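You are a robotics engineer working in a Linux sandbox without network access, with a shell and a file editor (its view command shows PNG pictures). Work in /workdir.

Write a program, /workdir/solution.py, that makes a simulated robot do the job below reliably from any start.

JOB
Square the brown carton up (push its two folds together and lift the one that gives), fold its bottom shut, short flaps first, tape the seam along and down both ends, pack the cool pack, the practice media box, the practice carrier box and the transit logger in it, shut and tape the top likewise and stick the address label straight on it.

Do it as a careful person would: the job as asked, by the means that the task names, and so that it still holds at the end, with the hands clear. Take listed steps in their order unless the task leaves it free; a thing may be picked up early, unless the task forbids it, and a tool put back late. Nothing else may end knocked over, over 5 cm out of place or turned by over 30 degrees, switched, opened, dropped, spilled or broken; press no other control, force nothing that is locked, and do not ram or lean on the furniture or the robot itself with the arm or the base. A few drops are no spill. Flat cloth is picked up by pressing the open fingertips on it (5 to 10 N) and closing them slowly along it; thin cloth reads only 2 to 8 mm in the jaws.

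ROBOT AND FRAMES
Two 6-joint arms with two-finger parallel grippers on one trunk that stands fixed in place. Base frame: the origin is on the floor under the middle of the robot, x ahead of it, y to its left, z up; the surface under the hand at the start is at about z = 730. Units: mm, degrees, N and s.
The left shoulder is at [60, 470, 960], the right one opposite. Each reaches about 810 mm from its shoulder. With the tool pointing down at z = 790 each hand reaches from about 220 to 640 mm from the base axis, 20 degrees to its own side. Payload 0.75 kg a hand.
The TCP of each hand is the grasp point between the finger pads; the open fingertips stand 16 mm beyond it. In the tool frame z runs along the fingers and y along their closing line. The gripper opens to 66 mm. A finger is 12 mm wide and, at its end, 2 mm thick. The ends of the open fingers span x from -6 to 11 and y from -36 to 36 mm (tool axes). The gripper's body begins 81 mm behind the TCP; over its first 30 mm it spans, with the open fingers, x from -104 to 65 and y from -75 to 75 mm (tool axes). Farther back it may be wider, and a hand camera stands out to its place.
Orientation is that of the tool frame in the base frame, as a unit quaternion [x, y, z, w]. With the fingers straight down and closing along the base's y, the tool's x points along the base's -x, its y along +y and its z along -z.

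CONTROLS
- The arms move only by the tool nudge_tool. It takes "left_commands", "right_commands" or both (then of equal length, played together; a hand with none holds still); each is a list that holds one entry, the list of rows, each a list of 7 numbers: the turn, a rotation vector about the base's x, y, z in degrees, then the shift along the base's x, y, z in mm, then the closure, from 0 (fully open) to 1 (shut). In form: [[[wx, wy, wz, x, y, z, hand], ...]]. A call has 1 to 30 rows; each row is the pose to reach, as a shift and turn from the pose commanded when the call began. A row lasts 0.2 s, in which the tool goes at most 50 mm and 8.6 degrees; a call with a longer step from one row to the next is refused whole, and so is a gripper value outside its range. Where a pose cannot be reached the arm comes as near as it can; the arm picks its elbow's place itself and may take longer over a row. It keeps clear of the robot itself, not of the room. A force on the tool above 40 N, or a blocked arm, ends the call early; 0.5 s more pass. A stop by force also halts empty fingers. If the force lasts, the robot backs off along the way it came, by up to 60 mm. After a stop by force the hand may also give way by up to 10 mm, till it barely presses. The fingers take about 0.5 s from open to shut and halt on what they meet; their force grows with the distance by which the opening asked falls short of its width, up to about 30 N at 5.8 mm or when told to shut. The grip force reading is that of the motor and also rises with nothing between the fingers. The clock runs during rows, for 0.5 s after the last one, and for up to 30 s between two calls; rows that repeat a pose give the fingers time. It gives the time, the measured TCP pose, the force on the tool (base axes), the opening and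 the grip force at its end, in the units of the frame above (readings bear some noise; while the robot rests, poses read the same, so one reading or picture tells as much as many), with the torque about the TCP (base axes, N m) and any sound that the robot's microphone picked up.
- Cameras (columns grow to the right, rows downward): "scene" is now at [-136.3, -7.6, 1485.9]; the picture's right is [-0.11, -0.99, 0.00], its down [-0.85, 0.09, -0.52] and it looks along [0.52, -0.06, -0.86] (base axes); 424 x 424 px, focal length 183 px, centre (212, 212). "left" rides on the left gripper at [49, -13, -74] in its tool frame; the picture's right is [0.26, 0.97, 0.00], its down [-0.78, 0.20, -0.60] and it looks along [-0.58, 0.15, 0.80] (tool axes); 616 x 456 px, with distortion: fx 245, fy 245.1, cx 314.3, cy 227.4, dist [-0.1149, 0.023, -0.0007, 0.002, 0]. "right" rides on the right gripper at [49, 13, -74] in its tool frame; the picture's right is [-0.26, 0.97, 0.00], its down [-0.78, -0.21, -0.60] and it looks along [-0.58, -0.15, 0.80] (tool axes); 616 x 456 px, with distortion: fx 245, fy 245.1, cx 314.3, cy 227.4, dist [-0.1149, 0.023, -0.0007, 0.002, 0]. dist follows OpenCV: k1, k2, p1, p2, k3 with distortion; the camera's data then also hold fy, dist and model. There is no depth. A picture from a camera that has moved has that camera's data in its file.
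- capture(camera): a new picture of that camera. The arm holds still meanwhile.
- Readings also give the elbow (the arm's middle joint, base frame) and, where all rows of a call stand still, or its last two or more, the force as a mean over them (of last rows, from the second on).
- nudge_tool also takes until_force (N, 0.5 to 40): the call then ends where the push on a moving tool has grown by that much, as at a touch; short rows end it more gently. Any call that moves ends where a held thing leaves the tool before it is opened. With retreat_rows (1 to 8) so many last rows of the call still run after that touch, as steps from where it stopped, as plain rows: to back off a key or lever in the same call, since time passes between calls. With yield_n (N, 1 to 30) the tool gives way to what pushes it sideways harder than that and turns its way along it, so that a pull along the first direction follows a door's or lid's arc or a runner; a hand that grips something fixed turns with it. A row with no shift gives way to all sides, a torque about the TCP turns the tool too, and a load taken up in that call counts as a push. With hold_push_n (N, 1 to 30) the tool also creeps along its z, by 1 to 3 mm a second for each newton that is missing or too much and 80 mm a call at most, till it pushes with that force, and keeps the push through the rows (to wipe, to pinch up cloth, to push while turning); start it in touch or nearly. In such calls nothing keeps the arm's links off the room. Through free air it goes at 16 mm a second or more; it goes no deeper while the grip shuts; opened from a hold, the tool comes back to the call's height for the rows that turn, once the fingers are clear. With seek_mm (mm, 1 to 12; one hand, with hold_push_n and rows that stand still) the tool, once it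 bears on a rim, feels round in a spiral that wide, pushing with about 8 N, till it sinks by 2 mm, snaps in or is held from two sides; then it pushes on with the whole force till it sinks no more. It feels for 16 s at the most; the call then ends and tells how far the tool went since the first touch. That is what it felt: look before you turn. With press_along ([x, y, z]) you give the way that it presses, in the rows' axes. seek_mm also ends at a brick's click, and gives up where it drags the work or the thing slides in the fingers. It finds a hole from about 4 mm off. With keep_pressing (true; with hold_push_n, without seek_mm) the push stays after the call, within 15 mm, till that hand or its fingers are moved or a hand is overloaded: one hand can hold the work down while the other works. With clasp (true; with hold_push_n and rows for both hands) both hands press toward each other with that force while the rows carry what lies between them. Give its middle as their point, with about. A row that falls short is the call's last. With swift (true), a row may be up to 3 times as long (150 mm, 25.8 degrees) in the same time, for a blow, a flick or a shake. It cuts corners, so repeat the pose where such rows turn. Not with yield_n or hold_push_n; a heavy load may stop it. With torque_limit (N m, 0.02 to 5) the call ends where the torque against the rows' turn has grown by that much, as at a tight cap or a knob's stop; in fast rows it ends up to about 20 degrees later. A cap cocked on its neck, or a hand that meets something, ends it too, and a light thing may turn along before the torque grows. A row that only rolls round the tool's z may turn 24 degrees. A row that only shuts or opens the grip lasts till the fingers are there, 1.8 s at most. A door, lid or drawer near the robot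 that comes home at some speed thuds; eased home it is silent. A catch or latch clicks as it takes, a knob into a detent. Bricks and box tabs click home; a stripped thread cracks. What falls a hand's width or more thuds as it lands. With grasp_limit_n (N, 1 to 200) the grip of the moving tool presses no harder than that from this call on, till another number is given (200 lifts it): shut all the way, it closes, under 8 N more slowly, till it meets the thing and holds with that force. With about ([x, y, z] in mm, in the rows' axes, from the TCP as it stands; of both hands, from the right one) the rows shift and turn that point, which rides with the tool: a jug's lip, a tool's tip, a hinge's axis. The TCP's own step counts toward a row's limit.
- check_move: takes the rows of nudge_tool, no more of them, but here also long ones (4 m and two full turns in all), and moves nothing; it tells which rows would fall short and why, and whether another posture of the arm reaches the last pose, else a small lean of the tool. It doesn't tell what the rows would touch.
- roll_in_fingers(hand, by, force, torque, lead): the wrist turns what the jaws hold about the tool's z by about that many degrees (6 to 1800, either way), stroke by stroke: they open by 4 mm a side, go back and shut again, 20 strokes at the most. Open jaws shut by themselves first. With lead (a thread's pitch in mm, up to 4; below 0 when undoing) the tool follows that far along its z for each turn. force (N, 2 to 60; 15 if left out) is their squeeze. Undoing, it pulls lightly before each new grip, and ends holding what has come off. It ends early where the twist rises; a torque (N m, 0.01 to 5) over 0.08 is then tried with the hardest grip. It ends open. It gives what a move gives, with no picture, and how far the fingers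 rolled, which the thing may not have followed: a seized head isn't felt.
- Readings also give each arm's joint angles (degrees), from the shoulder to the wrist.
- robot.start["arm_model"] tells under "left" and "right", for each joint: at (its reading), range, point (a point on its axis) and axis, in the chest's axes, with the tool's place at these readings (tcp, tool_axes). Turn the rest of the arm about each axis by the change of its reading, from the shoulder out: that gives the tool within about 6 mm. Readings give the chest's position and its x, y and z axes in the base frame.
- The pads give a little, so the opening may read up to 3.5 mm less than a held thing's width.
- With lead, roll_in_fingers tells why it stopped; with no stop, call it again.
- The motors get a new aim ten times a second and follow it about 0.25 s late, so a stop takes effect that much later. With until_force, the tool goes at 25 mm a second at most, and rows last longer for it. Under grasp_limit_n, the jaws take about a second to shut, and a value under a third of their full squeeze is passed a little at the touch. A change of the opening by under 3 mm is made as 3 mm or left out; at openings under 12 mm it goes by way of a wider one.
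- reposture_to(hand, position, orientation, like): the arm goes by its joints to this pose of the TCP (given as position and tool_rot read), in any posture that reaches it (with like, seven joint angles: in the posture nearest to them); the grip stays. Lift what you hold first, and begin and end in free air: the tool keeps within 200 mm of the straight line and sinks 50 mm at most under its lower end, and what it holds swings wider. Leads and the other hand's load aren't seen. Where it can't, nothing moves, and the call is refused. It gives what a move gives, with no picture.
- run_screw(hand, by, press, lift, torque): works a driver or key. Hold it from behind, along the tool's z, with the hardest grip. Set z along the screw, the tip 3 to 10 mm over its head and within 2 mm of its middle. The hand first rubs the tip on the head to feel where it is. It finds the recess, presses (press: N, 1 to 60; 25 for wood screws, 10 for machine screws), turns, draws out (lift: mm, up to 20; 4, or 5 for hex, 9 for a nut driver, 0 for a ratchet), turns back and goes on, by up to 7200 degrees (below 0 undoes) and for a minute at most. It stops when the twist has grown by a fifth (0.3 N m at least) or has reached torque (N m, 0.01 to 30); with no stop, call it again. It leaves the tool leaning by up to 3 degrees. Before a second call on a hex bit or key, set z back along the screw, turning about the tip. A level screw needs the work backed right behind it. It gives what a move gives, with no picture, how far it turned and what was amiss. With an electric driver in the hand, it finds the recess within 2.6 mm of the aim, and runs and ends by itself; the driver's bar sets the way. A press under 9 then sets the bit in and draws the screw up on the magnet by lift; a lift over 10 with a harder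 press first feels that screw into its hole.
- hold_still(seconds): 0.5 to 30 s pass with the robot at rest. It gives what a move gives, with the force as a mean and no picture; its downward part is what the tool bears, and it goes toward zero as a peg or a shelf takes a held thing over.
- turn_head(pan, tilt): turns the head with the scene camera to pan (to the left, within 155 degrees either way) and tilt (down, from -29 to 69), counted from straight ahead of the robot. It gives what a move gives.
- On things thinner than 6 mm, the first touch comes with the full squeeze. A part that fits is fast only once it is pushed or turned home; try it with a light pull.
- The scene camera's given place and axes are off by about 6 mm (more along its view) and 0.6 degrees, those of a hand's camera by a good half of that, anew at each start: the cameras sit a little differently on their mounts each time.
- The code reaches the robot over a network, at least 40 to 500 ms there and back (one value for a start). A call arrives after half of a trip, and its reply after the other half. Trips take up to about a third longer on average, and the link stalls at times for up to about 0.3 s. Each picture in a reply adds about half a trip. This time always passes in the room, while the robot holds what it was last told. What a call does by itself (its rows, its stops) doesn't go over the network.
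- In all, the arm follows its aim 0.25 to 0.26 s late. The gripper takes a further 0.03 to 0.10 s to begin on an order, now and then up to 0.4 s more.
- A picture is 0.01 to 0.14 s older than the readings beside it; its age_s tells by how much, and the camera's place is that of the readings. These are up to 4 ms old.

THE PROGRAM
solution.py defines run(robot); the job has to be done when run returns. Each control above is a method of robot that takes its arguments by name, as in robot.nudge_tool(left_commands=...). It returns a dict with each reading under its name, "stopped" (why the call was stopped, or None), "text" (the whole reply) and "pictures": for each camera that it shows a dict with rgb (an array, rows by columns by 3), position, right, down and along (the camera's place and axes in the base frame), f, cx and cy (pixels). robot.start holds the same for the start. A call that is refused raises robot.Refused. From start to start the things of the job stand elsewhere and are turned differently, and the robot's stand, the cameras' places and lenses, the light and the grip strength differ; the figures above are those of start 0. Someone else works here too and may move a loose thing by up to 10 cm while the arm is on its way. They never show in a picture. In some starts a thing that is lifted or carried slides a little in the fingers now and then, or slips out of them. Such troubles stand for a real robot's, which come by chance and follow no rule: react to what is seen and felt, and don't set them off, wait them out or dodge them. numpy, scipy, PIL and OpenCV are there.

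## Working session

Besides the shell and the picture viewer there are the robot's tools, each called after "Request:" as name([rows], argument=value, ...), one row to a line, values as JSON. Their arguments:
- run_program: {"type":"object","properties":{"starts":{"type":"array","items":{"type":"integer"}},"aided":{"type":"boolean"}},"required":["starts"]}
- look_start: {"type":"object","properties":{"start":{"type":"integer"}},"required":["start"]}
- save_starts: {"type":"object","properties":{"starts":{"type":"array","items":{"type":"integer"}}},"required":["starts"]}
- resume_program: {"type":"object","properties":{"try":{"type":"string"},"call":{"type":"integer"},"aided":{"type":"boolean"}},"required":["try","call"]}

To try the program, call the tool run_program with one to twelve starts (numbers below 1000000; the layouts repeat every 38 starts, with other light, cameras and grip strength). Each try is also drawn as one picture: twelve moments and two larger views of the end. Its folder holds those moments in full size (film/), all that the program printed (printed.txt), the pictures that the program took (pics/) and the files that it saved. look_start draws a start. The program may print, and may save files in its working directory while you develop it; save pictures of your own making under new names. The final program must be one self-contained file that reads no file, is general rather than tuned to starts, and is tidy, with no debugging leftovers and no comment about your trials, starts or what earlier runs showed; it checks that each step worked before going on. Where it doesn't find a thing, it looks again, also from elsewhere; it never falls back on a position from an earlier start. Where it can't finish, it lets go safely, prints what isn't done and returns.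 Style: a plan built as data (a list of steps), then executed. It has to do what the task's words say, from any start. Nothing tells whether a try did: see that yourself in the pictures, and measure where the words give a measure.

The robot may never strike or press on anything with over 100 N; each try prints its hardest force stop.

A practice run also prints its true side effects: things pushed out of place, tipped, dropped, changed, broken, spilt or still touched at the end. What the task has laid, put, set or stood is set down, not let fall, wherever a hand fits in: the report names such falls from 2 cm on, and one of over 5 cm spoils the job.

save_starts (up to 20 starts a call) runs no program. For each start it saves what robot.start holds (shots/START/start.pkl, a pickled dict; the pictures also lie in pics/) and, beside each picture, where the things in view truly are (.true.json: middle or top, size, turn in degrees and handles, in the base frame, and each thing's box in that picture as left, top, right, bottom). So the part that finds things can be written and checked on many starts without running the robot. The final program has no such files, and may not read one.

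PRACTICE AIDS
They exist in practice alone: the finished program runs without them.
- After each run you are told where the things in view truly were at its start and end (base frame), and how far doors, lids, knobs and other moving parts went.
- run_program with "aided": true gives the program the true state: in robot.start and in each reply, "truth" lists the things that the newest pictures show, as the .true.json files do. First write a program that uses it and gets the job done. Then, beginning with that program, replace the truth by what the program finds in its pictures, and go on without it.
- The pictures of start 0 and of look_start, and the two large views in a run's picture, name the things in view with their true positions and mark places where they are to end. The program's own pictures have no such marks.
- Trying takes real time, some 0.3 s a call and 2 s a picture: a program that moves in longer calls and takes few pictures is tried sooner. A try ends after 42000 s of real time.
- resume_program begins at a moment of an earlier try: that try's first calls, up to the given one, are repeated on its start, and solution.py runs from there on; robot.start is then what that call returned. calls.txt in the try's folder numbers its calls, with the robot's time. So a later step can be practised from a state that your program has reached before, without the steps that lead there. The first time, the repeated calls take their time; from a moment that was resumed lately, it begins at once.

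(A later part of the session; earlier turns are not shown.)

```bash
cd /workdir && cat src/a_base.py src/c_cal.py src/d_rig.py tmp/x1.py
```

```text
"""Erect, fill, tape and label a carton with a two-armed robot. Units: mm, degrees, N."""
import itertools
from collections import namedtuple

import cv2
import numpy as np
from scipy.optimize import least_squares
from scipy.spatial.transform import Rotation


class Trouble(Exception):
    """A step did not turn out as it should."""


# ---------------------------------------------------------------- geometry

X, Y, Z = np.eye(3)
ZERO = np.zeros(3)
TABLE = 730.0


def vec(*values):
    return np.array(values, float)


def norm(v):
    return float(np.linalg.norm(v))


def unit(v):
    return np.asarray(v, float) / np.linalg.norm(v)


def cos_sin(angle):
    return np.cos(np.radians(angle)), np.sin(np.radians(angle))


def bearing(y, x):
    return np.degrees(np.arctan2(y, x))


def rot_x(angle):
    c, s = cos_sin(angle)
    return np.array([[1, 0, 0], [0, c, -s], [0, s, c]])


def rot_y(angle):
    c, s = cos_sin(angle)
    return np.array([[c, 0, s], [0, 1, 0], [-s, 0, c]])


def rot_z(angle):
    c, s = cos_sin(angle)
    return np.array([[c, -s, 0], [s, c, 0], [0, 0, 1]])


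def rotation(turn):
    return cv2.Rodrigues(np.radians(np.asarray(turn, float)))[0]


def turn_of(R):
    return np.degrees(Rotation.from_matrix(R).as_rotvec())


def frame(z, x):
    """Axes with the given z and an x as near as can be to the given one."""
    z = unit(z)
    y = unit(np.cross(z, x))
    return np.column_stack([np.cross(y, z), y, z])


def corners(low, high):
    return np.array(list(itertools.product(*zip(low, high))), float)


def skin(low, high, pitch=18):
    """Points spread over the surface of an axis-aligned block."""
    axes = [np.linspace(a, b, int(abs(b - a) / pitch) + 2) for a, b in zip(low, high)]
    points = np.array(list(itertools.product(*axes)))
    return points[(np.isclose(points, low) | np.isclose(points, high)).any(1)]


class Place(namedtuple("Place", "x y yaw")):
    """A frame that lies on the table."""

    @property
    def R(self):
        return rot_z(self.yaw)

    def at(self, x=0.0, y=0.0, z=0.0):
        return self.world(vec(x, y, z))

    def world(self, points):
        return points @ self.R.T + (self.x, self.y, TABLE)

    def local(self, points):
        return (points - vec(self.x, self.y, TABLE)) @ self.R

    def toward(self, other, share):
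        return Place(*(a + (b - a) * share for a, b in zip(self, other)))

    def distance(self, other, radius=100.0):
        return np.hypot(self.x - other.x, self.y - other.y) + radius * np.radians(abs(self.yaw - other.yaw))


class Block(namedtuple("Block", "place low high")):
    """An obstacle, given by two corners in a frame on the table."""

    def gap(self, points):
        local = self.place.local(points)
        outside = np.maximum(vec(*self.low) - local, local - self.high)
        return (np.linalg.norm(np.maximum(outside, 0), axis=1) + np.minimum(outside.max(1), 0)).min()


class Pose(namedtuple("Pose", "p R grip force lever", defaults=(None, ZERO, ZERO))):
    """A pose of the TCP, the closure, and the force that the tool is to exert at a point in tool axes."""

    @property
    def tip(self):
        return self.p + self.R[:, 2] * FINGER

    def shifted(self, shift):
        return Pose(self.p + shift, self.R, self.grip)

    def gripping(self, grip):
        return self._replace(grip=grip)


FINGER = 16.0
OPEN, SHUT = 0.0, 1.0
DOWN = frame(-Z, -X)


def tip_at(point, R, force=ZERO, grip=OPEN):
    return Pose(point - R[:, 2] * FINGER, R, grip, np.asarray(force, float), Z * FINGER)


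def closure(opening):
    return max(0.0, 1 - opening / 66)


# ---------------------------------------------------------------- one arm

UPPER_ARM, FOREARM, HAND, ELBOW_KINK = 305.9, 300.0, 199.7, 11.25
JOINT_RANGE = np.array([[-175, 175], [-104, 70], [ELBOW_KINK + 8, 178], [-175, 175], [-105, 126], [-175, 175]])
JOINT_STIFFNESS = vec(70, 170, 190, 65, 90, 30)  # N m per radian
JOINT_FRICTION = vec(0.15, 0.72, 0.42, 0.33, 0.33, 0.25)  # degrees by which a moving joint trails
JOINT_SAG = vec(0, 0.13, 0.11, 0.5, 0.5, 1.3)  # degrees per N m of the arm's own weight
HAND_BODY = np.vstack([skin((-32, -75, -110), (32, 75, -81)), skin((-104, -22, -130), (-32, 22, -85)),
                       skin((32, -31, -100), (65, 31, -70)), skin((-35, -35, -235), (35, 35, -110), 40)])


def hand_points(grip):
    """Points on the hand's surface, in tool axes."""
    half = 33 * (1 - grip)
    sections = [(FINGER, -6, 11, 2.5), (-2, -12, 15, 8), (-20, -17, 20, 14), (-38, -23, 24, 19), (-58, -28, 28, 26)]
    fingers = [(x, side * (half + y), z) for z, back, front, thick in sections
               for x in (back, 2, front) for y in (0, thick) for side in (1, -1)]
    return np.vstack([fingers, HAND_BODY])


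class Arm:
    """Kinematics, calibration and servo model of one arm. Its joint angles and poses are the true ones."""

    def __init__(self, name):
        self.name = name
        self.side = 1 if name == "left" else -1
        self.shoulder = vec(60, 470 * self.side, 960)
        self.encoder_error = np.zeros(6)
        self.slack = np.zeros(6)
        self.bias = np.zeros(6)
        self.load = (0.0, ZERO)
        self.carried = np.zeros((0, 3))
        self.q = self.now = self.gap = self.wrench = None  # as measured
        self.goal = self.goal_q = None  # as wanted
        self.drive = self.aim = None  # as told to the motors, without and with the allowance for friction

    def chain(self, q):
        """The TCP's position and axes, and each joint's axis and a point on it."""
        s = -self.side
        waist = rot_z(s * q[0])
        forearm = waist @ rot_y(q[1] + q[2])
        rolled = forearm @ rot_z(s * q[3])
        R = rolled @ rot_y(q[4]) @ rot_z(s * q[5])
        elbow = self.shoulder + (waist @ rot_y(q[1] + ELBOW_KINK))[:, 2] * UPPER_ARM
        wrist = elbow + forearm[:, 2] * FOREARM
        axes = np.array([s * Z, waist[:, 1], waist[:, 1], s * forearm[:, 2], rolled[:, 1], s * R[:, 2]])
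        return wrist + R[:, 2] * HAND, R, axes, np.array([self.shoulder, self.shoulder, elbow, elbow, wrist, wrist])

    def pose(self, q, grip=None):
        return Pose(*self.chain(q)[:2], grip)

    def joints(self, pose, near=None):
        """Joint angles for a pose: the wrist bent its usual way, or whichever way lies nearer to near."""
        s = -self.side
        wrist = pose.p - pose.R[:, 2] * HAND - self.shoulder
        waist = bearing(wrist[1], wrist[0])
        cosine = (wrist @ wrist - UPPER_ARM ** 2 - FOREARM ** 2) / (2 * UPPER_ARM * FOREARM)
        elbow = np.degrees(np.arccos(np.clip(cosine, -1, 1)))
        c, n = cos_sin(elbow)
        lean = bearing(np.hypot(*wrist[:2]), wrist[2]) - bearing(FOREARM * n, UPPER_ARM + FOREARM * c)
        M = (rot_z(waist) @ rot_y(lean + elbow)).T @ pose.R
        bend = np.degrees(np.arccos(np.clip(M[2, 2], -1, 1)))
        ways = [vec(s * waist, lean - ELBOW_KINK, elbow + ELBOW_KINK, s * bearing(w * M[1, 2], w * M[0, 2]),
                    w * bend, s * bearing(w * M[2, 1], -w * M[2, 0])) for w in (1, -1)]
        return ways[0] if near is None else min(ways, key=lambda q: abs(q - near).sum())

    def margin(self, q):
        """Degrees to the nearest joint limit."""
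        read = q - self.encoder_error
        return min((read - JOINT_RANGE[:, 0]).min(), (JOINT_RANGE[:, 1] - read).min())

    def give(self, q, force=ZERO, lever=ZERO):
        """How far the motors' aims must lie beyond q to bear the arm and its load and to exert the force."""
        p, R, axes, pivots = self.chain(q)
        shoulder, elbow, wrist = pivots[::2]

        def torque(point, push):
            return (np.cross(point - pivots, push) * axes).sum(1) / 1000

        masses = ((1, 0.79, shoulder + 0.74 * (elbow - shoulder)), (3, 0.73, elbow + 0.62 * (wrist - elbow)),
                  (5, 0.91, wrist + R @ vec(-16, 0, 93)))
        weight = sum(torque(point, Z * 9.81 * mass) * (np.arange(6) <= joint) for joint, mass, point in masses)
        effort = torque(p + R @ lever, force) + torque(p + R @ self.load[1], Z * self.load[0])
        return JOINT_SAG * weight + np.degrees(effort / JOINT_STIFFNESS)

    def read(self, reply):
        pose = Pose(vec(*reply[self.name + "_position"]), Rotation.from_quat(reply[self.name + "_tool_rot"]).as_matrix())
        self.q = self.joints(pose, np.delete(vec(*reply[self.name + "_joint angles"]), 2)) + self.encoder_error
        self.gap = reply[self.name + "_finger_gap"]
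        self.now = self.pose(self.q, closure(self.gap))
        self.wrench = vec(*reply[self.name + "_ft_force"], *reply[self.name + "_moment"])

    def find_aim(self):
        """Work out the motors' present aims from the torque that they make."""
        p, _, axes, pivots = self.chain(self.q - self.encoder_error)
        torque = ((np.cross(p - pivots, self.wrench[:3]) / 1000 + self.wrench[3:]) * axes).sum(1)
        unloaded = self.give(self.q, -Z * self.load[0], self.load[1])
        self.aim = self.q - self.encoder_error + unloaded - np.degrees(torque / JOINT_STIFFNESS)

    def start_afresh(self, grip):
        self.goal, self.goal_q = self.now.gripping(grip), self.q
        self.drive = self.q - self.encoder_error + self.give(self.q)

    def command(self, q, pose):
        """The motors' aims and the closure that bring the arm to q and have it do what the pose says."""
        drive = q - self.encoder_error + self.give(q, pose.force, pose.lever)
        self.slack = np.clip(self.slack + (drive - self.drive) / 0.15, -1, 1)
        self.drive, self.goal, self.goal_q = drive, pose, q
        return np.clip(drive + self.slack * JOINT_FRICTION + self.bias, *JOINT_RANGE.T), pose.grip

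    def miss(self):
        """How far the fingertips and the carried thing are from where they should be."""
        points = np.vstack([corners((0, -35, FINGER), (0, 35, FINGER)), self.carried])
        return np.linalg.norm(points @ (self.now.R - self.goal.R).T + self.now.p - self.goal.p, axis=1).max()

    def surface(self, pose):
        """Points on the hand and on what it carries."""
        return np.vstack([hand_points(pose.grip or OPEN), self.carried]) @ pose.R.T + pose.p


# ---------------------------------------------------------------- cameras and their calibration

HAND_CAMERA = (vec(49, 13, -74), vec(-0.58, -0.15, 0.80), vec(-0.26, 0.97, 0))  # right hand: place, along, right


def camera_at(arm, eye, target, tool_x):
    """The pose in which the hand's camera looks from eye at target, with the tool's x toward tool_x."""
    mirror = vec(1, -arm.side, 1)
    R = frame(vec(*target) - eye, tool_x) @ frame(HAND_CAMERA[1] * mirror, X).T
    return Pose(eye - R @ (HAND_CAMERA[0] * mirror), R, OPEN)


class Camera:
    """What calibration has found out about a camera."""

    def __init__(self, name, arm=None):
        self.name, self.arm = name, arm
        self.mount_error = np.zeros(6)
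        self.white = None


class View:
    """One picture, with the true place of its camera."""

    def __init__(self, camera, picture):
        self.camera = camera
        self.rgb = np.asarray(picture["rgb"], np.uint8)
        self.K = np.array([[picture["f"], 0, picture["cx"]], [0, picture.get("fy", picture["f"]), picture["cy"]], Z])
        self.dist = vec(*picture.get("dist", [0] * 5))
        axes = np.column_stack([picture[key] for key in ("right", "down", "along")])
        self.given = Pose(vec(*picture["position"]), Rotation.from_matrix(axes).as_matrix())
        arm = camera.arm
        if arm:
            self.read_joints, self.gap = arm.q - arm.encoder_error, arm.gap
            tool = arm.pose(self.read_joints)
            self.given = Pose((self.given.p - tool.p) @ tool.R, tool.R.T @ self.given.R)
        self.maps = {}
        self.p = self.R = None
        self.place()

    def place(self):
        mount, arm = self.camera.mount_error, self.camera.arm
        self.p, self.R = self.given.p + mount[:3], rotation(mount[3:]) @ self.given.R
        if arm:
            tool = arm.pose(self.read_joints + arm.encoder_error)
            self.p, self.R = tool.p + tool.R @ self.p, tool.R @ self.R

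    def project(self, points):
        local = (points - self.p) @ self.R
        flat = local[:, :2] / np.maximum(local[:, 2:], 5)
        x, y = flat.T
        r2 = np.minimum(x * x + y * y, 5)
        k1, k2, p1, p2, k3 = self.dist
        x, y = np.clip(flat, -2, 2).T
        skew = np.column_stack([2 * p1 * x * y + p2 * (r2 + 2 * x * x), p1 * (r2 + 2 * y * y) + 2 * p2 * x * y])
        return (flat * (1 + r2 * (k1 + r2 * (k2 + r2 * k3)))[:, None] + skew) * np.diag(self.K)[:2] + self.K[:2, 2]

    def rays(self, pixels):
        """Unit rays through the pixels, in the camera's axes."""
        pixels = np.asarray(pixels, float).reshape(-1, 1, 2)
        flat = cv2.undistortPointsIter(pixels, self.K, self.dist, None, None, (3, 40, 1e-4)).reshape(-1, 2)
        rays = np.column_stack([flat, np.ones(len(flat))])
        return rays / np.linalg.norm(rays, axis=1, keepdims=True)


def features(view, views):
    """Rays and descriptors of a picture's landmarks, leaving out the fingers, which are dark in all the hand's views."""
    mask = None
    if view.camera.arm:
        level = np.array([other.rgb.max(2) for other in views if other.camera is view.camera])
        lit = np.percentile(level, 70, axis=0) > 0.5 * np.percentile(level, 85)
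        mask = cv2.erode(lit.astype(np.uint8), np.ones((9, 9)))
    sift = cv2.SIFT_create(1500, contrastThreshold=0.02, enable_precise_upscale=True)
    points, descriptors = sift.detectAndCompute(cv2.cvtColor(view.rgb, cv2.COLOR_RGB2GRAY), mask)
    if len(points) < 20:
        return None
    return view.rays([point.pt for point in points]), np.sqrt(descriptors / descriptors.sum(1, keepdims=True))


def shared_landmarks(views):
    """For pairs of views, the rays toward landmarks that both show."""
    found = [features(view, views) for view in views]
    pairs = []
    for i, j in itertools.combinations([k for k, f in enumerate(found) if f], 2):
        likeness = found[i][1] @ found[j][1].T
        rows, best = np.arange(len(likeness)), likeness.argmax(1)
        top = likeness[rows, best]
        likeness[rows, best] = 0
        a, b = found[i][0], found[j][0][best]
        plane = np.cross(views[j].p - views[i].p, a @ views[i].R.T)
        plausible = abs((plane * (b @ views[j].R.T)).sum(1)) < 0.2 * np.linalg.norm(plane, axis=1)
        good = plausible & (1 - top < 0.6 * (1 - likeness.max(1)))
        a, b = a[good], b[good]
        if len(a) < 14:
            continue
        inliers = cv2.findEssentialMat(a[:, :2] / a[:, 2:], b[:, :2] / b[:, 2:], np.eye(3), cv2.RANSAC, 0.99, 0.004, 150)[1]
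        keep = np.flatnonzero(inliers) if inliers is not None else []
        if len(keep) >= 12:
            keep = keep[::len(keep) // 100 + 1]
            pairs.append((i, j, a[keep], b[keep]))
    return pairs


def calibrate(cameras, views):
    """Find the encoder and camera mount errors with which the rays toward shared landmarks meet."""
    pairs = shared_landmarks(views)
    if len(pairs) < 10:
        raise Trouble("too few landmarks to calibrate on")

    def apply(errors):
        for camera, error in zip(cameras, np.split(errors, [12, 24])):
            if camera.arm:
                camera.mount_error = error[:6] * (2.5, 2.5, 2.5, 0.25, 0.25, 0.25)
                camera.arm.encoder_error = error[6:] * (1.5, 0.7, 0.7, 2, 2, 2)
            else:
                camera.mount_error = error * (5, 5, 5, 0.5, 0.5, 0.5)
        for view in views:
            view.place()

    def misses(errors):
        apply(errors)
        out = []
        for i, j, a, b in pairs:
            E = views[j].R.T @ np.cross(np.eye(3), views[j].p - views[i].p) @ views[i].R
            first, second = a @ E.T, b @ E
            out.append(245 * (first * b).sum(1) / np.sqrt((first ** 2 + second ** 2).sum(1)))
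        return np.concatenate(out)

    errors = np.zeros(30)
    for scale in (20, 6, 2, 0.8, 0.4, 0.4):
        weights = 1 / np.hypot(1, misses(errors) / scale)
        errors = least_squares(lambda e: np.concatenate([misses(e) * weights, 0.6 * e]), errors, max_nfev=2).x
    return float(np.median(abs(misses(errors))))


# ---------------------------------------------------------------- the robot

ROOM = Place(0, 0, 0)
TABLE_TOP = Block(ROOM, (0, -999, -99), (999, 999, 0))
STAND_PLATE = Block(ROOM, (-999, -595, 30), (180, 595, 103))


class Rig:
    """Moves the arms and takes pictures. A station is a dict that gives a Pose for each arm that is to move."""

    def __init__(self, robot):
        self.robot = robot
        self.left, self.right = self.arms = Arm("left"), Arm("right")
        self.cameras = {arm: Camera(arm.name, arm) for arm in self.arms}
        self.cameras["scene"] = Camera("scene")
        self.heard = ""
        self.reply = None
        self.read(robot.start)
        for arm in self.arms:
            arm.find_aim()
            arm.start_afresh(OPEN)

    def read(self, reply):
        self.reply = reply
        self.heard += "".join(f" {value}" for key, value in reply.items() if "sound" in key or "heard" in key)
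        for arm in self.arms:
            arm.read(reply)

    def look(self, *cameras):
        cameras = [self.cameras[key] for key in cameras]
        return [View(camera, self.robot.capture(camera=camera.name)["pictures"][camera.name]) for camera in cameras]

    def play(self, track, **options):
        """Send a track (for each row, each arm's aim and closure) to the robot."""
        while track:
            origin = {arm: arm.pose(arm.aim) for arm in track[0]}
            last, rows, sent = dict(origin), {arm: [] for arm in origin}, []
            while track and len(sent) < 30:
                poses = {arm: arm.pose(*order) for arm, order in track[0].items()}
                if any(norm(pose.p - last[arm].p) > 49 or norm(turn_of(pose.R @ last[arm].R.T)) > 8.4
                       for arm, pose in poses.items()):
                    track.insert(0, {arm: ((arm.aim + aim) / 2, grip) for arm, (aim, grip) in track[0].items()})
                    continue
                for arm, pose in poses.items():
                    row = (*turn_of(pose.R @ origin[arm].R.T), *(pose.p - origin[arm].p), pose.grip)
                    rows[arm].append([float(value) for value in row])
                    arm.aim = track[0][arm][0]
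                last = poses
                sent.append(track.pop(0))
            self.read(self.robot.nudge_tool(**{arm.name + "_commands": [rows[arm]] for arm in rows}, **options))
            stopped = self.reply["stopped"] or ""
            if stopped or "short by" in self.reply["text"]:
                for arm in self.arms:
                    arm.find_aim()
                if "left the tool" in stopped and not any(len(arm.carried) and arm.name in stopped for arm in self.arms):
                    done = np.argmin([sum(norm(aim - arm.aim) for arm, (aim, _) in row.items()) for row in sent])
                    track = sent[done:] + track
                    continue
                if stopped or track or max(norm(arm.pose(arm.aim).p - last[arm].p) for arm in rows) > 15:
                    for arm in self.arms:
                        arm.start_afresh(arm.goal.grip)
                    raise Trouble(stopped.split(";")[0].split(" (the")[0] or "a pose was out of reach")

    def move(self, *stations, speed=30.0, turn=6.0, hold=0, **options):
        """Go through the stations on straight lines, at speed mm and turn degrees a row at the most."""
        arms = [arm for arm in self.arms if any(arm in station for station in stations)]
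        track = []
        for station in stations:
            legs = {arm: (arm.goal, station.get(arm, arm.goal)) for arm in arms}
            turns = {arm: turn_of(b.R @ a.R.T) for arm, (a, b) in legs.items()}
            rows = max(max(norm(b.p - a.p + 1.2 * (b.force - a.force)) / speed, norm(turns[arm]) / turn)
                       for arm, (a, b) in legs.items())
            for share in np.linspace(0, 1, int(rows + 0.999) + 1 + (rows < 0.001))[1:]:
                track.append({})
                for arm, (a, b) in legs.items():
                    pose = Pose(a.p + (b.p - a.p) * share, rotation(turns[arm] * share) @ a.R,
                                a.grip if b.grip is None else b.grip, a.force + (b.force - a.force) * share,
                                b.lever if b.force.any() else a.lever)
                    track[-1][arm] = arm.command(arm.joints(pose, arm.goal_q), pose)
        self.play(track + track[-1:] * hold, **options)

    def settle(self, *arms, within=2.0, tries=3):
        """Take up what the soft joints have left of the last move. For hands in free air only."""
        for _ in range(tries):
            row = {}
            for arm in arms:
                if arm.miss() > within:
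                    miss = np.clip(arm.goal_q - arm.q, -2, 2)
                    miss *= abs(miss) > 0.07
                    arm.bias = np.clip(arm.bias + miss, -3, 3)
                    arm.slack = np.where(miss * arm.slack < 0, 0.6 * np.sign(miss), arm.slack)
                    row[arm] = arm.command(arm.goal_q, arm.goal)
            if not row:
                return
            self.play([row])

    def route(self, arm, end, obstacles):
        """A way through joint space to end that keeps the hand off the obstacles and off the other hand."""
        other = self.arms[arm is self.left]
        other_hand = other.surface(other.goal)[::5]

        def clearance(q):
            points = arm.surface(arm.pose(q))
            between = np.linalg.norm(points[::5, None] - other_hand, axis=2).min() - 45
            return min(30, between, STAND_PLATE.gap(points) - 25, *(block.gap(points) for block in [TABLE_TOP, *obstacles]))

        def raised(q, by):
            return q - vec(0, by, 0, 0, 0, 0)

        def worst(way):
            return min(clearance(q) for a, b in zip(way, way[1:]) for q in np.linspace(a, b, int(abs(a - b).max() / 7) + 3))

        start = arm.goal_q
        enough = min(clearance(start), clearance(end)) - 3
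        rated = []
        for first, last in ((0, 0), (0, 12), (12, 0), (12, 12), (0, 25), (25, 0), (25, 25), (40, 40)):
            way = [start, raised(start, first), raised(end, last), end]
            rated.append((worst(way), way))
            if rated[-1][0] >= enough:
                break
        return max(rated, key=lambda entry: entry[0])[1]

    def travel(self, station, obstacles, speed=42.0, turn=7.5):
        """Go to a station through joint space, round the obstacles."""
        ways = {}
        for arm, pose in station.items():
            way = self.route(arm, arm.joints(pose), obstacles)
            way = np.vstack([np.linspace(a, b, 25) for a, b in zip(way, way[1:])])
            poses = [arm.pose(q) for q in way]
            steps = [max(norm(a.p - b.p) / speed, norm(turn_of(a.R @ b.R.T)) / turn, abs(change).max() / 10, 1e-6)
                     for a, b, change in zip(poses, poses[1:], np.diff(way, axis=0))]
            ways[arm] = way, np.cumsum([0, *steps])
            arm.bias = arm.bias * 0.5
        rows = int(max(marks[-1] for _, marks in ways.values())) + 2
        pace = np.cumsum([min(1, 0.35 * min(row + 1, rows + 1 - row)) for row in range(rows + 1)])
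        track = [{} for _ in pace]
        for arm, (way, marks) in ways.items():
            grip = arm.goal.grip if station[arm].grip is None else station[arm].grip
            for row, share in zip(track, pace / pace[-1]):
                q = vec(*(np.interp(share * marks[-1], marks, joint) for joint in way.T))
                row[arm] = arm.command(q, arm.pose(q, grip))
        self.play(track)

import pickle,time
np.set_printoptions(precision=2,suppress=True,linewidth=200)
CAL=[((55, 10, 60, 5, 80, 45), (50, -10, 60, -20, 85, 95)),((50, -10, 125, -40, 45, -20), (60, -5, 140, -95, 70, 45)),((35, 5, 70, 0, 65, -10),(55, 0, 130, -65, 60, 60)),((15, -20, 125, 45, 35, -10),(40, 15, 70, -20, 45, 55)),((-10, -20, 110, 70, 80, 15),(10, -15, 80, 0, 70, 25)),((-5, 5, 60, 55, 105, 20),(10, -25, 120, 55, 70, 20))]
def run(robot):
    t0=time.time(); rig=Rig(robot); L,R=rig.arms; servo=[]; pics=[]; truth={t['name']:t for t in robot.start['truth']}
    play=rig.play
    def logged(track,**k):
        play(track,**k); servo.append([dict(q=a.q,e=a.encoder_error,aim=a.aim,goal=a.goal_q,slack=a.slack,bias=a.bias,w=a.wrench,miss=a.miss()) for a in rig.arms])
    rig.play=logged
    def look(tag,*cams):
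        out=[]
        for c in cams:
            c=rig.cameras[c]; o=robot.capture(camera=c.name); truth.update({t['name']:t for t in o['truth']}); out.append(View(c,o['pictures'][c.name]))
            pics.append((tag,c.name,o['pictures'][c.name],c.arm and c.arm.q-c.arm.encoder_error,c.arm and c.arm.gap))
        return out
    views=[View(rig.cameras[a],robot.start['pictures'][a.name]) for a in rig.arms]
    for a in rig.arms: pics.append(('cal',a.name,robot.start['pictures'][a.name],a.q,a.gap))
    for qs in CAL:
        rig.travel({a:a.pose(vec(*q),OPEN) for a,q in zip(rig.arms,qs)},[]); views+=look('cal',L,R)
    f=robot.start['pictures']['scene']['f']
    rig.read(robot.turn_head(pan=-5,tilt=float(71-bearing(200,f))))
    rig.travel({L:camera_at(L,vec(330,380,1080),(430,280,740),Y),R:camera_at(R,vec(330,-470,1080),(420,-440,760),-Y)},[]); views+=look('cal','scene',L,R)
    t1=time.time(); r=calibrate(list(rig.cameras.values()),views); print(r,L.encoder_error,R.encoder_error,*[c.mount_error for c in rig.cameras.values()],t1-t0,time.time()-t1,time.strftime('%T'))
    for a in rig.arms: a.read(rig.reply); a.start_afresh(OPEN)
    c=vec(*truth['brown carton']['centre']); g=truth['blue tape gun']; G=Place(*g['handles'][0][:2],g['yaw']); l=vec(*truth['address label']['centre'])
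    for n,P in (('practice media box',Pose(G.at(46,0,110),G.R@DOWN)),('practice carrier box',camera_at(R,l+vec(0,120,190),l,Y))):
        t=truth[n]; I=Place(*t['centre'][:2],(t['yaw']+135)%180-135)
        rig.travel({L:Pose(I.at(0,0,110),I.R@DOWN),R:P},[]); rig.settle(L,R,within=1); look(n,L,R)
        rig.move({a:a.goal.shifted(-Z*30) for a in rig.arms},speed=10); rig.move({a:a.goal.shifted(X*15) for a in rig.arms},speed=10); rig.move({a:a.goal.shifted(Z*90) for a in rig.arms})
    print([round(s[i]['miss'],1) for i in (0,1) for s in servo].__repr__().replace('np.float64',''),list(rig.reply),time.time()-t0)
    pickle.dump((servo,pics,truth),open('data.pkl','wb'))
```

```bash
cd /workdir && cat dev/s1.py dev/s2.py dev/s3.py dev/s4.py dev/r.py
```

```text
def buckle(b,tl=18,F=19,first=True):
    c,Q=where(b); W=lambda y,z,x=0:c+Q@V(x,y,z); L=lambda h:Q.T@(tz(b,h)-c)
    RL0=Q@Rx(-5)@Rz(90)@DOWN; RL=Q@Rx(-tl)@Rz(90)@DOWN; RR=lambda t=0:Q@Rx(t)@Rz(-90)@DOWN
    if first:
        b.go(left=[(V(350,250,950),DOWN),tip(W(124,850),RL0),tip(W(124,750),RL0)],right=[(V(350,-300,950),DOWN),tip(W(-279,850),RR()),tip(W(-279,760),RR())]); b.settle()
        b.go(left=[tip(W(124,740),RL0),tip(W(160,740),RL0)],v=10)
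    for k in range(4):
        b.go(left=tip(W(124,740),RL),right=tip(W(-279,740),RR())); b.settle()
        b.go(left=push('left',W(124,728),RL,Q@V(0,0,-10)),right=push('right',W(-279,728),RR(),Q@V(0,0,-7)),v=4); yl=L('left')[1]; z=L('right')[2]
        b.go(left=push('left',W(yl,728),RL,Q@V(0,-5,-12)),right=push('right',W(yl-387,728),RR(),Q@V(0,9,-7)),v=5)
        yr=L('right')[1]; print(z,L('left'),L('right'))
        b.go(left=push('left',W(yl,730),RL,Q@V(0,-F*.6,-13)),right=push('right',W(yr,729),RR(),Q@V(0,F,-6)),v=5); yr=L('right')[1]; print(L('right'))
        for lift in (25,45,70):
            b.go(right=push('right',W(yr+lift**2/500,730+lift),RR(),Q@V(0,F,2)),v=3 if lift<50 else 4); th=ang(b,f"{lift} {L('left')} {L('right')}")
        if th>10: return th,W,Q,yl,yr,RL,RR
        b.go(right=[tip(W(yr,735),RR()),tip(W(yr-15,740),RR())],v=8); b.go(left=tip(W(yl+5,740),RL)); c,Q=where(b)
    raise SystemExit
def square(b):
    th,W,Q,yl,yr,RL,RR=buckle(b)
    RL=Q@Rx(-28)@Rz(90)@DOWN
    def C(th): c_,s=cs(th); return W(yr+150*(1-c_),730+150*s-th*.1)
    b.go(left=push('left',W(yl,730),RL,Q@V(0,-1,-6)),right=push('right',C(38),RR(),Q@V(0,2,0)),v=8)
    b.go(right=[tip(C(a),RR()) for a in (45,55,65,75,84)],v=12); b.settle('right'); ang(b,84,1)
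    P=C(84)-Q@X*34; Rv=lambda psi,t=20:Q@Rz(psi-90)@Rx(t)@DOWN
    fin=lambda p,R,F=(0,0,0):push('right',p+R[:,1]*34,R,Q@V(*F))
    b.go(right=[fin(P,Rv(0,22))]+[fin(P+Q@Y*12*(1-cs(a)[0]),Rv(a,22)) for a in (22,45,67,90)],w=5); b.settle('right'); ang(b,'yaw',1)
    P=P+Q@Y*12
    b.go(right=fin(P-Z*10,Rv(90),(0,0,-6)),v=3); ang(b,'press',1); b.cap('right')
    b.go(left=[tip(tz(b,'left')+Q@V(0,12,8),RL),tip(tz(b,'left')+Q@V(0,70,70),RL),tip(tz(b,'left')+Q@V(0,180,200),RL)],v=20); th=ang(b,'free',1)
    P=tz(b,'right')-b.R['right'][:,1]*34
    A=lambda a:P+Q@V(0,150*(cs(th)[0]-cs(a)[0]),150*(cs(a)[1]-cs(th)[1]))
    top=135
    b.go(right=[fin(A(a),Rv(90),(0,1,-6*np.clip((top-a)/30,0,1))) for a in np.linspace(th,top,8)],v=8); ang(b,top,1)
    b.go(right=[fin(A(top-10)+Z*8,Rv(90)),fin(A(95)+Z*25-Q@Y*15,Rv(90)),fin(A(90)+Z*40-Q@Y*80,Rv(90))],v=12); th=ang(b,'rel',1)
    if abs(th-90)>15: raise SystemExit
def clasp(O,Qb,half,F,hs,d=(0,0,0)):
    out={}
    for (h,sg),(roll,t,side) in zip((('left',1),('right',-1)),hs):
        R=Qb@Ry(roll)@Rx(-sg*(90-t))@Rz(-sg*side*90)@DOWN
        edge=max((R[:,0]*x for x in (-5,5)),key=lambda e:-sg*e@Qb[:,1])*min(1,abs(t)/10)
        out[h]=push(h,O+Qb@(V(0,sg*half,0)+V(*d))-edge,R,Qb@V(0,-sg*F,0),0)
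    return out
def path(ps): return {h:[p[h] for p in ps] for h in HANDS}
HOME=V(362,-108,730); PSI=9; HQ=Rz(PSI)
def stand(b):
    O,Q,th=rep(b,'start'); t=16; F=8
    c=lambda O,Q,half=113.5,F=F,k=0:clasp(O,Q,half,F,((-45,t,-1),(45,t*(1-2*k),1)),(0,0,20))
    b.go(**path([c(O+Z*100,Q,180,0),c(O,Q,145,0)])); b.settle()
    b.go(**c(O,Q),v=6); rep(b,'clasp',1)
    A=HOME+Z*175
    b.go(**c(O+Z*30,Q),v=10); rep(b,'lift',1)
    b.go(**path([c(A,Rz(PSI*a/90)@Ry(a),k=a/90) for a in range(0,46,15)]),v=15,w=5); rep(b,'45',1)
    b.go(**path([c(A,Rz(PSI*a/90)@Ry(a),k=a/90) for a in range(45,91,15)]),v=15,w=5); O,Q,th=rep(b,'turned',1)
    if O[2]<870: raise SystemExit
    b.go(**c(HOME+Z*135,HQ@Ry(90),k=1),v=10); rep(b,'low',1)
    b.go(**c(HOME+Z*123,HQ@Ry(90),k=1),v=4); rep(b,'down',1)
    b.go(**path([c(HOME+Z*123,HQ@Ry(90),150,0,1),c(HOME+Z*250,HQ@Ry(90),220,0,1)]),v=15); O,Q,th=rep(b,'free',1)
    if abs(th-90)>15 or abs(O[2]-855)>8: raise SystemExit
def shorts(b,H):
    O,Q,th=rep(b,'start'); O=V(*O[:2],H)
    def at(a,out=0,up=0):
        K=(0,30,60,90,120); r=np.interp(a,K,(55,55,52,42,36))+up; t=np.interp(a,K,(78,55,30,22,18))
        c,s=cs(a); n=out+3+5*abs(cs(90-a-t)[1])
        return {h:tip(O+Q@V(0,sg*(110-r*s+n*c),r*c+n*s),Q@Rx(-sg*t)@Rz(sg*90)@DOWN,0) for h,sg in (('left',1),('right',-1))}
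    b.go(**path([at(0,70,20),at(0,20)])); b.settle()
    b.go(**path([at(x) for x in np.linspace(0,90,10)]),v=8,w=4); b.settle(n=1); rep(b,90,1)
    b.go(**at(108),v=4); rep(b,105,1)
    b.go(**path([at(90),at(60),at(45,20),at(40,50,80)]),v=15); rep(b,'end')
AZ=14
def longs(b,H):
    O,Q,th=rep(b,'start'); O=V(*O[:2],H+3.75)
    def L(x,y,z,lean=22,F=0,Fx=0): return push('left',O+Q@V(x+34,y,z),Q@Rz(-AZ)@Rx(-lean)@Rz(90)@DOWN,Q@V(Fx,0,-F),0)
    def Rr(psi,x=25,y=-86,z=-8,F=0,tau=22,Fx=0):
        R0=Q@Ry(-tau)@Rx(52)@Rz(-90)@DOWN; T=rot(R0[:,2],-psi)
        return push('right',O+Q@V(x,y,z)+T@Q@Ry(-tau)@X*34,T@R0,Q@V(Fx,0,-F),0)
    def chk(tag):
        O,Q,th=rep(b,tag); O[2]=H+3.75; print('    ',*[(Q.T@(tz(b,h)+b.R[h][:,1]*s*34-O)).round().astype(int) for h in HANDS for s in (1,-1)],b.f['left'].round(),b.f['right'].round())
        if b.o['stopped'] and 'left the tool' not in b.o['stopped']: raise SystemExit
    b.go(left=[L(-108,120,110,55),L(-108,84,55,55)],right=[Rr(0,38,-120,110,tau=0),Rr(0,30,-84,50,tau=0)]); b.settle()
    b.go(left=L(-108,84,22,55),right=Rr(0,z=16,tau=0),v=8); b.settle(n=2,axes=V(1,1,0))
    b.go(left=L(-108,84,-8,55,F=12),right=Rr(0,F=13,tau=0),v=8); chk('down')
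    for psi in (20,40,57):
        b.go(right=Rr(psi,F=13,Fx=-psi/25),w=4); chk(psi)
    finish(b,H,O,Q)
def finish(b,H,O,Q):
    def chk(tag):
        O,Q,th=rep(b,tag); z=O[2]; O[2]=H+3.75; print('    ',*[(Q.T@(tz(b,h)+b.R[h][:,1]*s*34-O)).round().astype(int) for h in HANDS for s in (1,-1)],b.f['left'].round(),b.f['right'].round())
        if abs(z-H+47)>5: raise SystemExit
        return O,Q
    def L(x,y,z,lean=22,F=0,Fx=0): return push('left',O+Q@V(x,y,z),Q@Rz(-AZ)@Rx(-lean)@Rz(90)@DOWN,Q@V(Fx,0,-F),0)
    tx=lambda:(Q.T@(tz(b,'left')-O))[0]
    b.go(left=[L(-70,80,62,40),L(-66,35,60)],v=15); b.settle('left'); chk('over')
    b.go(left=[L(-26,35,58,Fx=5),L(6,35,45,Fx=6,F=2)],v=8); O,Q=chk('level'); e=-tx()
    b.go(left=L(e,35,29,Fx=3,F=5),v=6); O,Q=chk('more')
    p,R=b.p['right'],b.R['right']
    b.go(right=[(p+Q@V(-4,-2,10),R),(p+Q@V(-9,-30,27),R)],v=6); chk('loose')
    b.go(right=[(p+Q@V(-12,-70,52),R),(p+Q@V(-12,-120,110),R)],v=12); O,Q=chk('out')
    b.go(left=L(0,35,2,F=12),v=6); chk('flat')
def align(b,to,yaw,dz=20,lift=8):
    O,Q,th=rep(b,'align'); c=lambda O,Q,half=113.5,F=7:clasp(O,Q@Rz(th-90),half,F,((0,20,-1),(0,20,-1)),(0,0,dz))
    T=V(*to,O[2]); Q1=Rz(yaw)
    b.go(**path([c(O+Z*100,Q,180,0),c(O,Q,140,0)]),v=25); b.settle()
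    b.go(**c(O,Q),v=6); rep(b,'clasp',1)
    b.go(**path([c(O+Z*lift*2,Q),c(T+Z*lift*2,Q1)]),v=8,w=2); O2,Q2,th=rep(b,'moved',1)
    T[:2]+=(T-O2)[:2]; Q1=Q1@Q2.T@Q1
    b.go(**path([c(T+Z*lift*2,Q1),c(T,Q1)]),v=5,w=2); rep(b,'down',1)
    b.go(**path([c(T,Q1,145,0),c(T+Z*120,Q1,190,0)]),v=15); return rep(b,'free',1)
def straddle(b,H):
    O,Q,th=rep(b,'straddle'); O[2]=H+3.75
    def L(x,y,z,F=0): return push('left',O+Q@V(x,y,z),Q@Rz(-8)@Rx(-22)@Rz(90)@DOWN,Q@V(0,0,-F),0)
    b.go(left=[L(0,100,110),L(0,70,60)],v=25); b.settle('left'); b.go(left=L(0,70,2,12),v=6); rep(b,'flat',1)
def flip(b,to=(365,-55),yaw=3,sgn=-1,dz=-22):
    O,Q,th=rep(b,'flip'); F=8
    def c(O,Q,k=0,half=113.5,F=F):
        Qb=Q@Ry(sgn*180*k)@Rz(th-90); M=O+Qb@V(0,0,dz)
        return dict(left=clasp(M,Qb,half,F,((0,14*cs(180*k)[0],-1),)*2)['left'],right=clasp(M+(Q-Qb)@Y*half,Q,half,F,((0,14,1),)*2)['right'][:2]+(1,))
    T=V(*to,782.5); Q1=Rz(yaw); A=V(*to,910)
    a=c(O+Z*120,Q,0,190,0)
    for h in HANDS: b.glide(h,*a[h][:2],LIKE[h],v=30,w=7,g=a[h][2])
    b.go(**c(O,Q,0,140,0),v=25); b.settle()
    b.go(**c(O,Q),v=6); rep(b,'clasp',1)
    b.go(**path([c(O+Z*40,Q),c(A,Q1)]),v=10,w=2)
    if rep(b,"up",1)[0][2]<880: raise SystemExit
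    for k0 in (0,1/3,2/3):
        b.go(**path([c(A,Q1,k0+k/12) for k in (1,2,3,4)]),w=5); rep(b,'turn',1)
    b.go(**c(T+Z*15,Q1,1),v=10); rep(b,'low',1)
    b.go(**c(T-Z*2,Q1,1),v=4); rep(b,'down',1)
    b.go(**path([c(T+Z*4,Q1,1,145,0),c(T+Z*160,Q1,1,190,0)]),v=15); return rep(b,'free',1)
LIKE=dict(left=V(52,29,121,147,45,16),right=V(11,34,112,74,77,-145))
GRIP=V(46,0,0); ROLLER=V(230,-33,0); HOLD=Ry(-4)@DOWN
def gunG(s,tau,al):
    c,n=cs(al); x=s*c+tau*n; y=s*n-tau*c; return np.column_stack([x,y,np.cross(x,y)])
INH=[HOLD.T@(ROLLER-GRIP),HOLD]
def inhand(b,use=True):
    b.cap('right'); t=b.truth['blue tape gun']; p,R=b.p['right'],b.R['right']
    o=HOLD@R.T@(V(*t['handles'][0])-p); c=HOLD@R.T@(V(*t['centre'])-p); d=unit(c-o); d0=unit(V(93,17.5,0))
    D=vr(np.degrees(np.cross(d0,d))); r=c+D@(ROLLER-V(93,17.5,0))
    if use: INH[:]=HOLD.T@r,D.T@HOLD
    return (r-ROLLER+GRIP).round(),rv(D).round()
def gunpose(P,G,F=(0,0,0)):
    R=G@INH[1]; p=P-R@INH[0]; q=ik('right',p,R); J=jac('right',q); F=V(*F)
    return (*fk('right',q+np.degrees(J.T@np.r_[F,np.cross(P-p,F)/1000]/KP)),1)
def roller(b): return b.p['right']+b.R['right']@INH[0]
def gunrep(b,tag,cam=None):
    b.cap(cam or 'scene'); t=b.truth.get('blue tape gun',{}); G=b.R['right']@HOLD.T
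    print(tag,'roller',roller(b),'slip',t and G.T@(V(*t['centre'])-b.p['right'])+GRIP-V(93,17.5,0),'f',b.f['right'].round(),'m',b.o['right_moment'],'gap',b.gap['right'],(b.o['stopped'] or '')[:60],[(n,t) for n,t in b.truth.items() if 'tape' in n and 'gun' not in n])
def pickgun(b):
    b.go(right=aim('right',(380,-420,1000),(430,-400,750),(0,1,0))); b.cap('right'); t=b.truth.get('blue tape gun'); t or b.cap(); t=t or b.truth['blue tape gun']; print(t); G=Rz(t['yaw']); o=V(*t['handles'][0]); p=o+G@GRIP; R=G@HOLD
    b.go(right=[(p+Z*150,R,.45),(p-R[:,2]*45,R,.45)]); b.settle('right')
    b.go(right=(p,R,.45),v=12); b.settle('right'); b.go(right=(p,R,1),hold=3); gunrep(b,'grip','right')
    b.go(right=(p+Z*80,R,1),v=5); gunrep(b,'lift'); b.go(right=(p+Z*200,R,1),v=10)
    return p,R
def taper(b,O,Q):
    def at(y,z,hd,F=(0,0),x=0):
        G=frame(-Q@X,x=Q@V(0,*cs(hd)[::-1])*V(1,1,-1))
        return gunpose(O+Q@V(x,y,z),G,Q@V(0,*F))
    def chk(tag,more=False):
        t=inhand(b,more==2) if more else ''; x=Q.T@(b.R['right']@INH[1].T)[:,0]
        print(tag,'roller',(Q.T@(roller(b)-O)).round(),'hd %.0f'%np.degrees(np.arctan2(x[1],-x[2])),'f',(Q.T@b.f['right']).round(),*t,(b.o['stopped'] or '')[:50])
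        if b.o['stopped'] or b.gap['right']<10 or 'short' in b.o['text']: raise SystemExit
    return at,chk
def movegun(b):
    b.glide('right',V(380,-400,1000),DOWN,V(9,-2,112,0,66,-1))
    G=Rz(9); p=V(361,-453,769)+G@GRIP; R=G@HOLD
    b.go(right=[(p+Z*150,R,.5),(p+Z*45,R,.5)]); b.settle('right'); b.go(right=(p,R,.5),v=12); b.go(right=(p,R,1),hold=3)
    b.go(right=(p+Y*42,R,1),v=6); b.go(right=(p+Y*36,R,.4),hold=2); b.go(right=(p+Y*36+Z*150,R,.4),v=15)
def tape(b,H):
    O,Q,th=rep(b,'start'); O[2]=H+5.5; at,chk=taper(b,O,Q)
    b.glide('right',V(380,-400,1000),DOWN,V(9,-2,112,0,66,-1)); home=pickgun(b)
    b.glide('right',*at(-190,40,5)[:2],V(34,-1,136,-160,42,-6),v=12,w=3); chk('air',2)
    b.go(right=at(-142,-55,3),v=12,w=3); b.settle('right'); chk('pre',1)
    b.go(right=at(-125,-55,3,(11,0)),v=3); chk('press',1)
    b.go(right=at(-125,-28,3,(11,2)),v=4); chk('mid',1)
    b.go(right=at(-125,-4,3,(11,2)),v=4); chk('up',1)
    b.go(right=[at(-128,10,3,(4,2)),at(-126,26,3),at(-99,26,3)],v=5); b.settle('right'); chk('over',2)
    b.go(right=at(-99,12,3,(2,-7)),v=3); chk('down',1)
    b.go(right=at(-25,12,-5,(2,-7)),v=5); chk('half',1); rep(b,'  ')
    if (Q.T@(roller(b)-O))[1]<-50: raise SystemExit
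    p,R=b.cp['left'],b.cR['left']; b.go(left=(p+Z*45,),v=6); rep(b,'lift')
    d=Q@V(cs(36)[0]*cs(62)[1],cs(36)[1]*cs(62)[1],cs(62)[0]); R=frame(-d,x=Z); L=lambda z,F=0:push('left',O+Q@V(60,80,z),R,(0,0,-F),1)
    b.go(left=L(35),v=15); b.settle('left'); b.go(left=L(0,14),v=5); print(Q.T@(tz(b,'left')-O)); O,Q,th=rep(b,'hold',1); O[2]=H+5.5; at,chk=taper(b,O,Q)
    b.go(right=[at(60,12,-15,(2,-7)),at(108,12,-30,(2,-5))],v=5,w=2); chk('end',1); rep(b,'  ')
    b.go(right=[at(116,20,-34),at(137,18,-42),at(137,0,-49)],v=4,w=2); b.settle('right'); chk('round',2); b.go(right=at(137,0,-49)); b.settle('right')
    b.go(right=at(125,4,-49,(-10,0)),v=3); chk('wall',1)
    b.go(right=at(125,-55,-49,(-10,-1)),v=4); chk('low',1); rep(b,'  ')
    for hd in (-41,-34,-27): b.go(right=at(125+max(0,(hd+37)*.4),-55,hd,(-10,0)),v=3,w=2); chk(hd,1)
    b.go(right=[at(150,-50,-30),at(150,50,-25),at(0,70,-10),at(-190,60,5)],v=10,w=3); chk('away'); rep(b,'  ')
    b.go(left=L(50),v=8)
    p,R=home; b.glide('right',p+Z*200,R,V(9,-2,112,0,66,-1),v=12,w=3)
    b.go(right=(p+Z*25,R),v=12); b.settle('right'); b.go(right=(p-Z*3,R),v=3); b.go(right=(p-Z*3,R,.45),hold=2); b.go(right=(p+Z*120,R,.45),v=15)
    b.go(left=[(b.cp['left']+V(-50,150,60),None,0),aim('left',O+Q@V(0,260,120),O+Q@V(0,110,-20),(-1,0,0))]); b.go(right=aim('right',O+Q@V(0,-230,140),O+Q@V(0,-110,-20),(1,0,0))); b.cap('left'); b.cap('right'); b.cap()
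def splay(b,H=829.5,top=52):
    O,Q,th=rep(b,'splay'); O=V(*O[:2],H+3.75)
    def at(a,back=0,up=0,F=0):
        c,s=cs(a); r=55; n=back+4
        return {h:push(h,O+Q@V(sx*(75+r*s-n*c),0,r*c+n*s+up),Q@Ry(-sx*(12-a*.1))@Rx(-sg*40)@Rz(sg*90)@DOWN,Q@V(sx*c,0,-s)*F,1) for h,sg,sx in (('left',1,-1),('right',-1,1))}
    a=at(0,25,70)
    for h in HANDS: b.glide(h,a[h][0]+Y*(100 if h=='left' else -100),a[h][1],None,v=30,w=7,g=1)
    b.go(**path([a,at(0,25)]),v=25); b.settle(); rep(b,'in',1)
    b.go(**path([at(x,F=4) for x in (0,top/3,top*2/3,top)]),v=8); rep(b,'out',1)
    b.go(**path([at(10,20),at(0,25,70)]),v=15); b.go(**{h:(b.cp[h]+V(0,sg*180,30),None,0) for h,sg in (('left',1),('right',-1))}); rep(b,'rest',1)
def pack(b,name,ty,cy,lean,floor):
    O,Q,th=rep(b,name); t=b.truth.get(name)
    if not t: b.cap('left'); t=b.truth[name]
    L,W,Hh=t['size']; c=V(*t['centre']); zt=max(Hh,21)
    def grip(c,Q): return V(*c[:2],0)+Q@V(0,ty-cy,0),Q@Rx(-lean)@Rz(-90)@DOWN
    p,R=max((grip(c,Rz(t['yaw']+s)) for s in (90,-90)),key=lambda a:min(margin(ik('left',a[0]+Z*830,a[1])),175-abs(ik('left',a[0]+Z*830,a[1])[5]+30))); p[2]=730+zt; g=max(0,1-(W+14)/66)
    b.go(left=[(V(*p[:2],980),R,g),(p+Z*45,R,g)]); b.settle('left'); b.cap('left')
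    b.go(left=(p,R,g),v=12); b.settle('left',n=1); b.go(left=(p,R,1),hold=4,grasp_limit_n=10); b.show('grip','left')
    P,R2=grip(O+Q@V(0,cy,0),Q); P[2]=floor+zt+5
    b.go(left=[(V(*p[:2],965),R),(V(*P[:2],965),Rx(-15)@R2),(V(*P[:2],900),Rx(-6)@R2),(V(*P[:2],850),R2)],v=25); b.settle('left'); b.cap('left'); t=b.truth.get(name); print(t and (Q.T@(V(*t['centre'])-O),t['yaw'],t['tilt']))
    b.go(left=(P+Z*12,R2),v=12); b.settle('left',n=1); b.go(left=(P,R2),v=4); b.show('low','left'); b.go(left=(P,R2,g),hold=1); b.go(left=[(V(*P[:2],860),R2),(V(*P[:2],955),Rx(-15)@R2),(V(350,250,1020),R2)],v=30); rep(b,'  ');  t=b.truth.get(name); print(t and (Q.T@(V(*t['centre'])-O),t['yaw'],t['tilt']))
def packall(b):
    for a in (('cool pack',36,50,0,737),('practice media box',-36,-55,20,737),('practice carrier box',36,50,0,761),('transit logger',-36,-50,20,775)): pack(b,*a)
def run(robot):
    b=Bot(robot); flip(b); splay(b); packall(b); b.go(left=aim('left',(365,0,1100),(365,-55,760),(-1,0,0))); b.cap('left')
```

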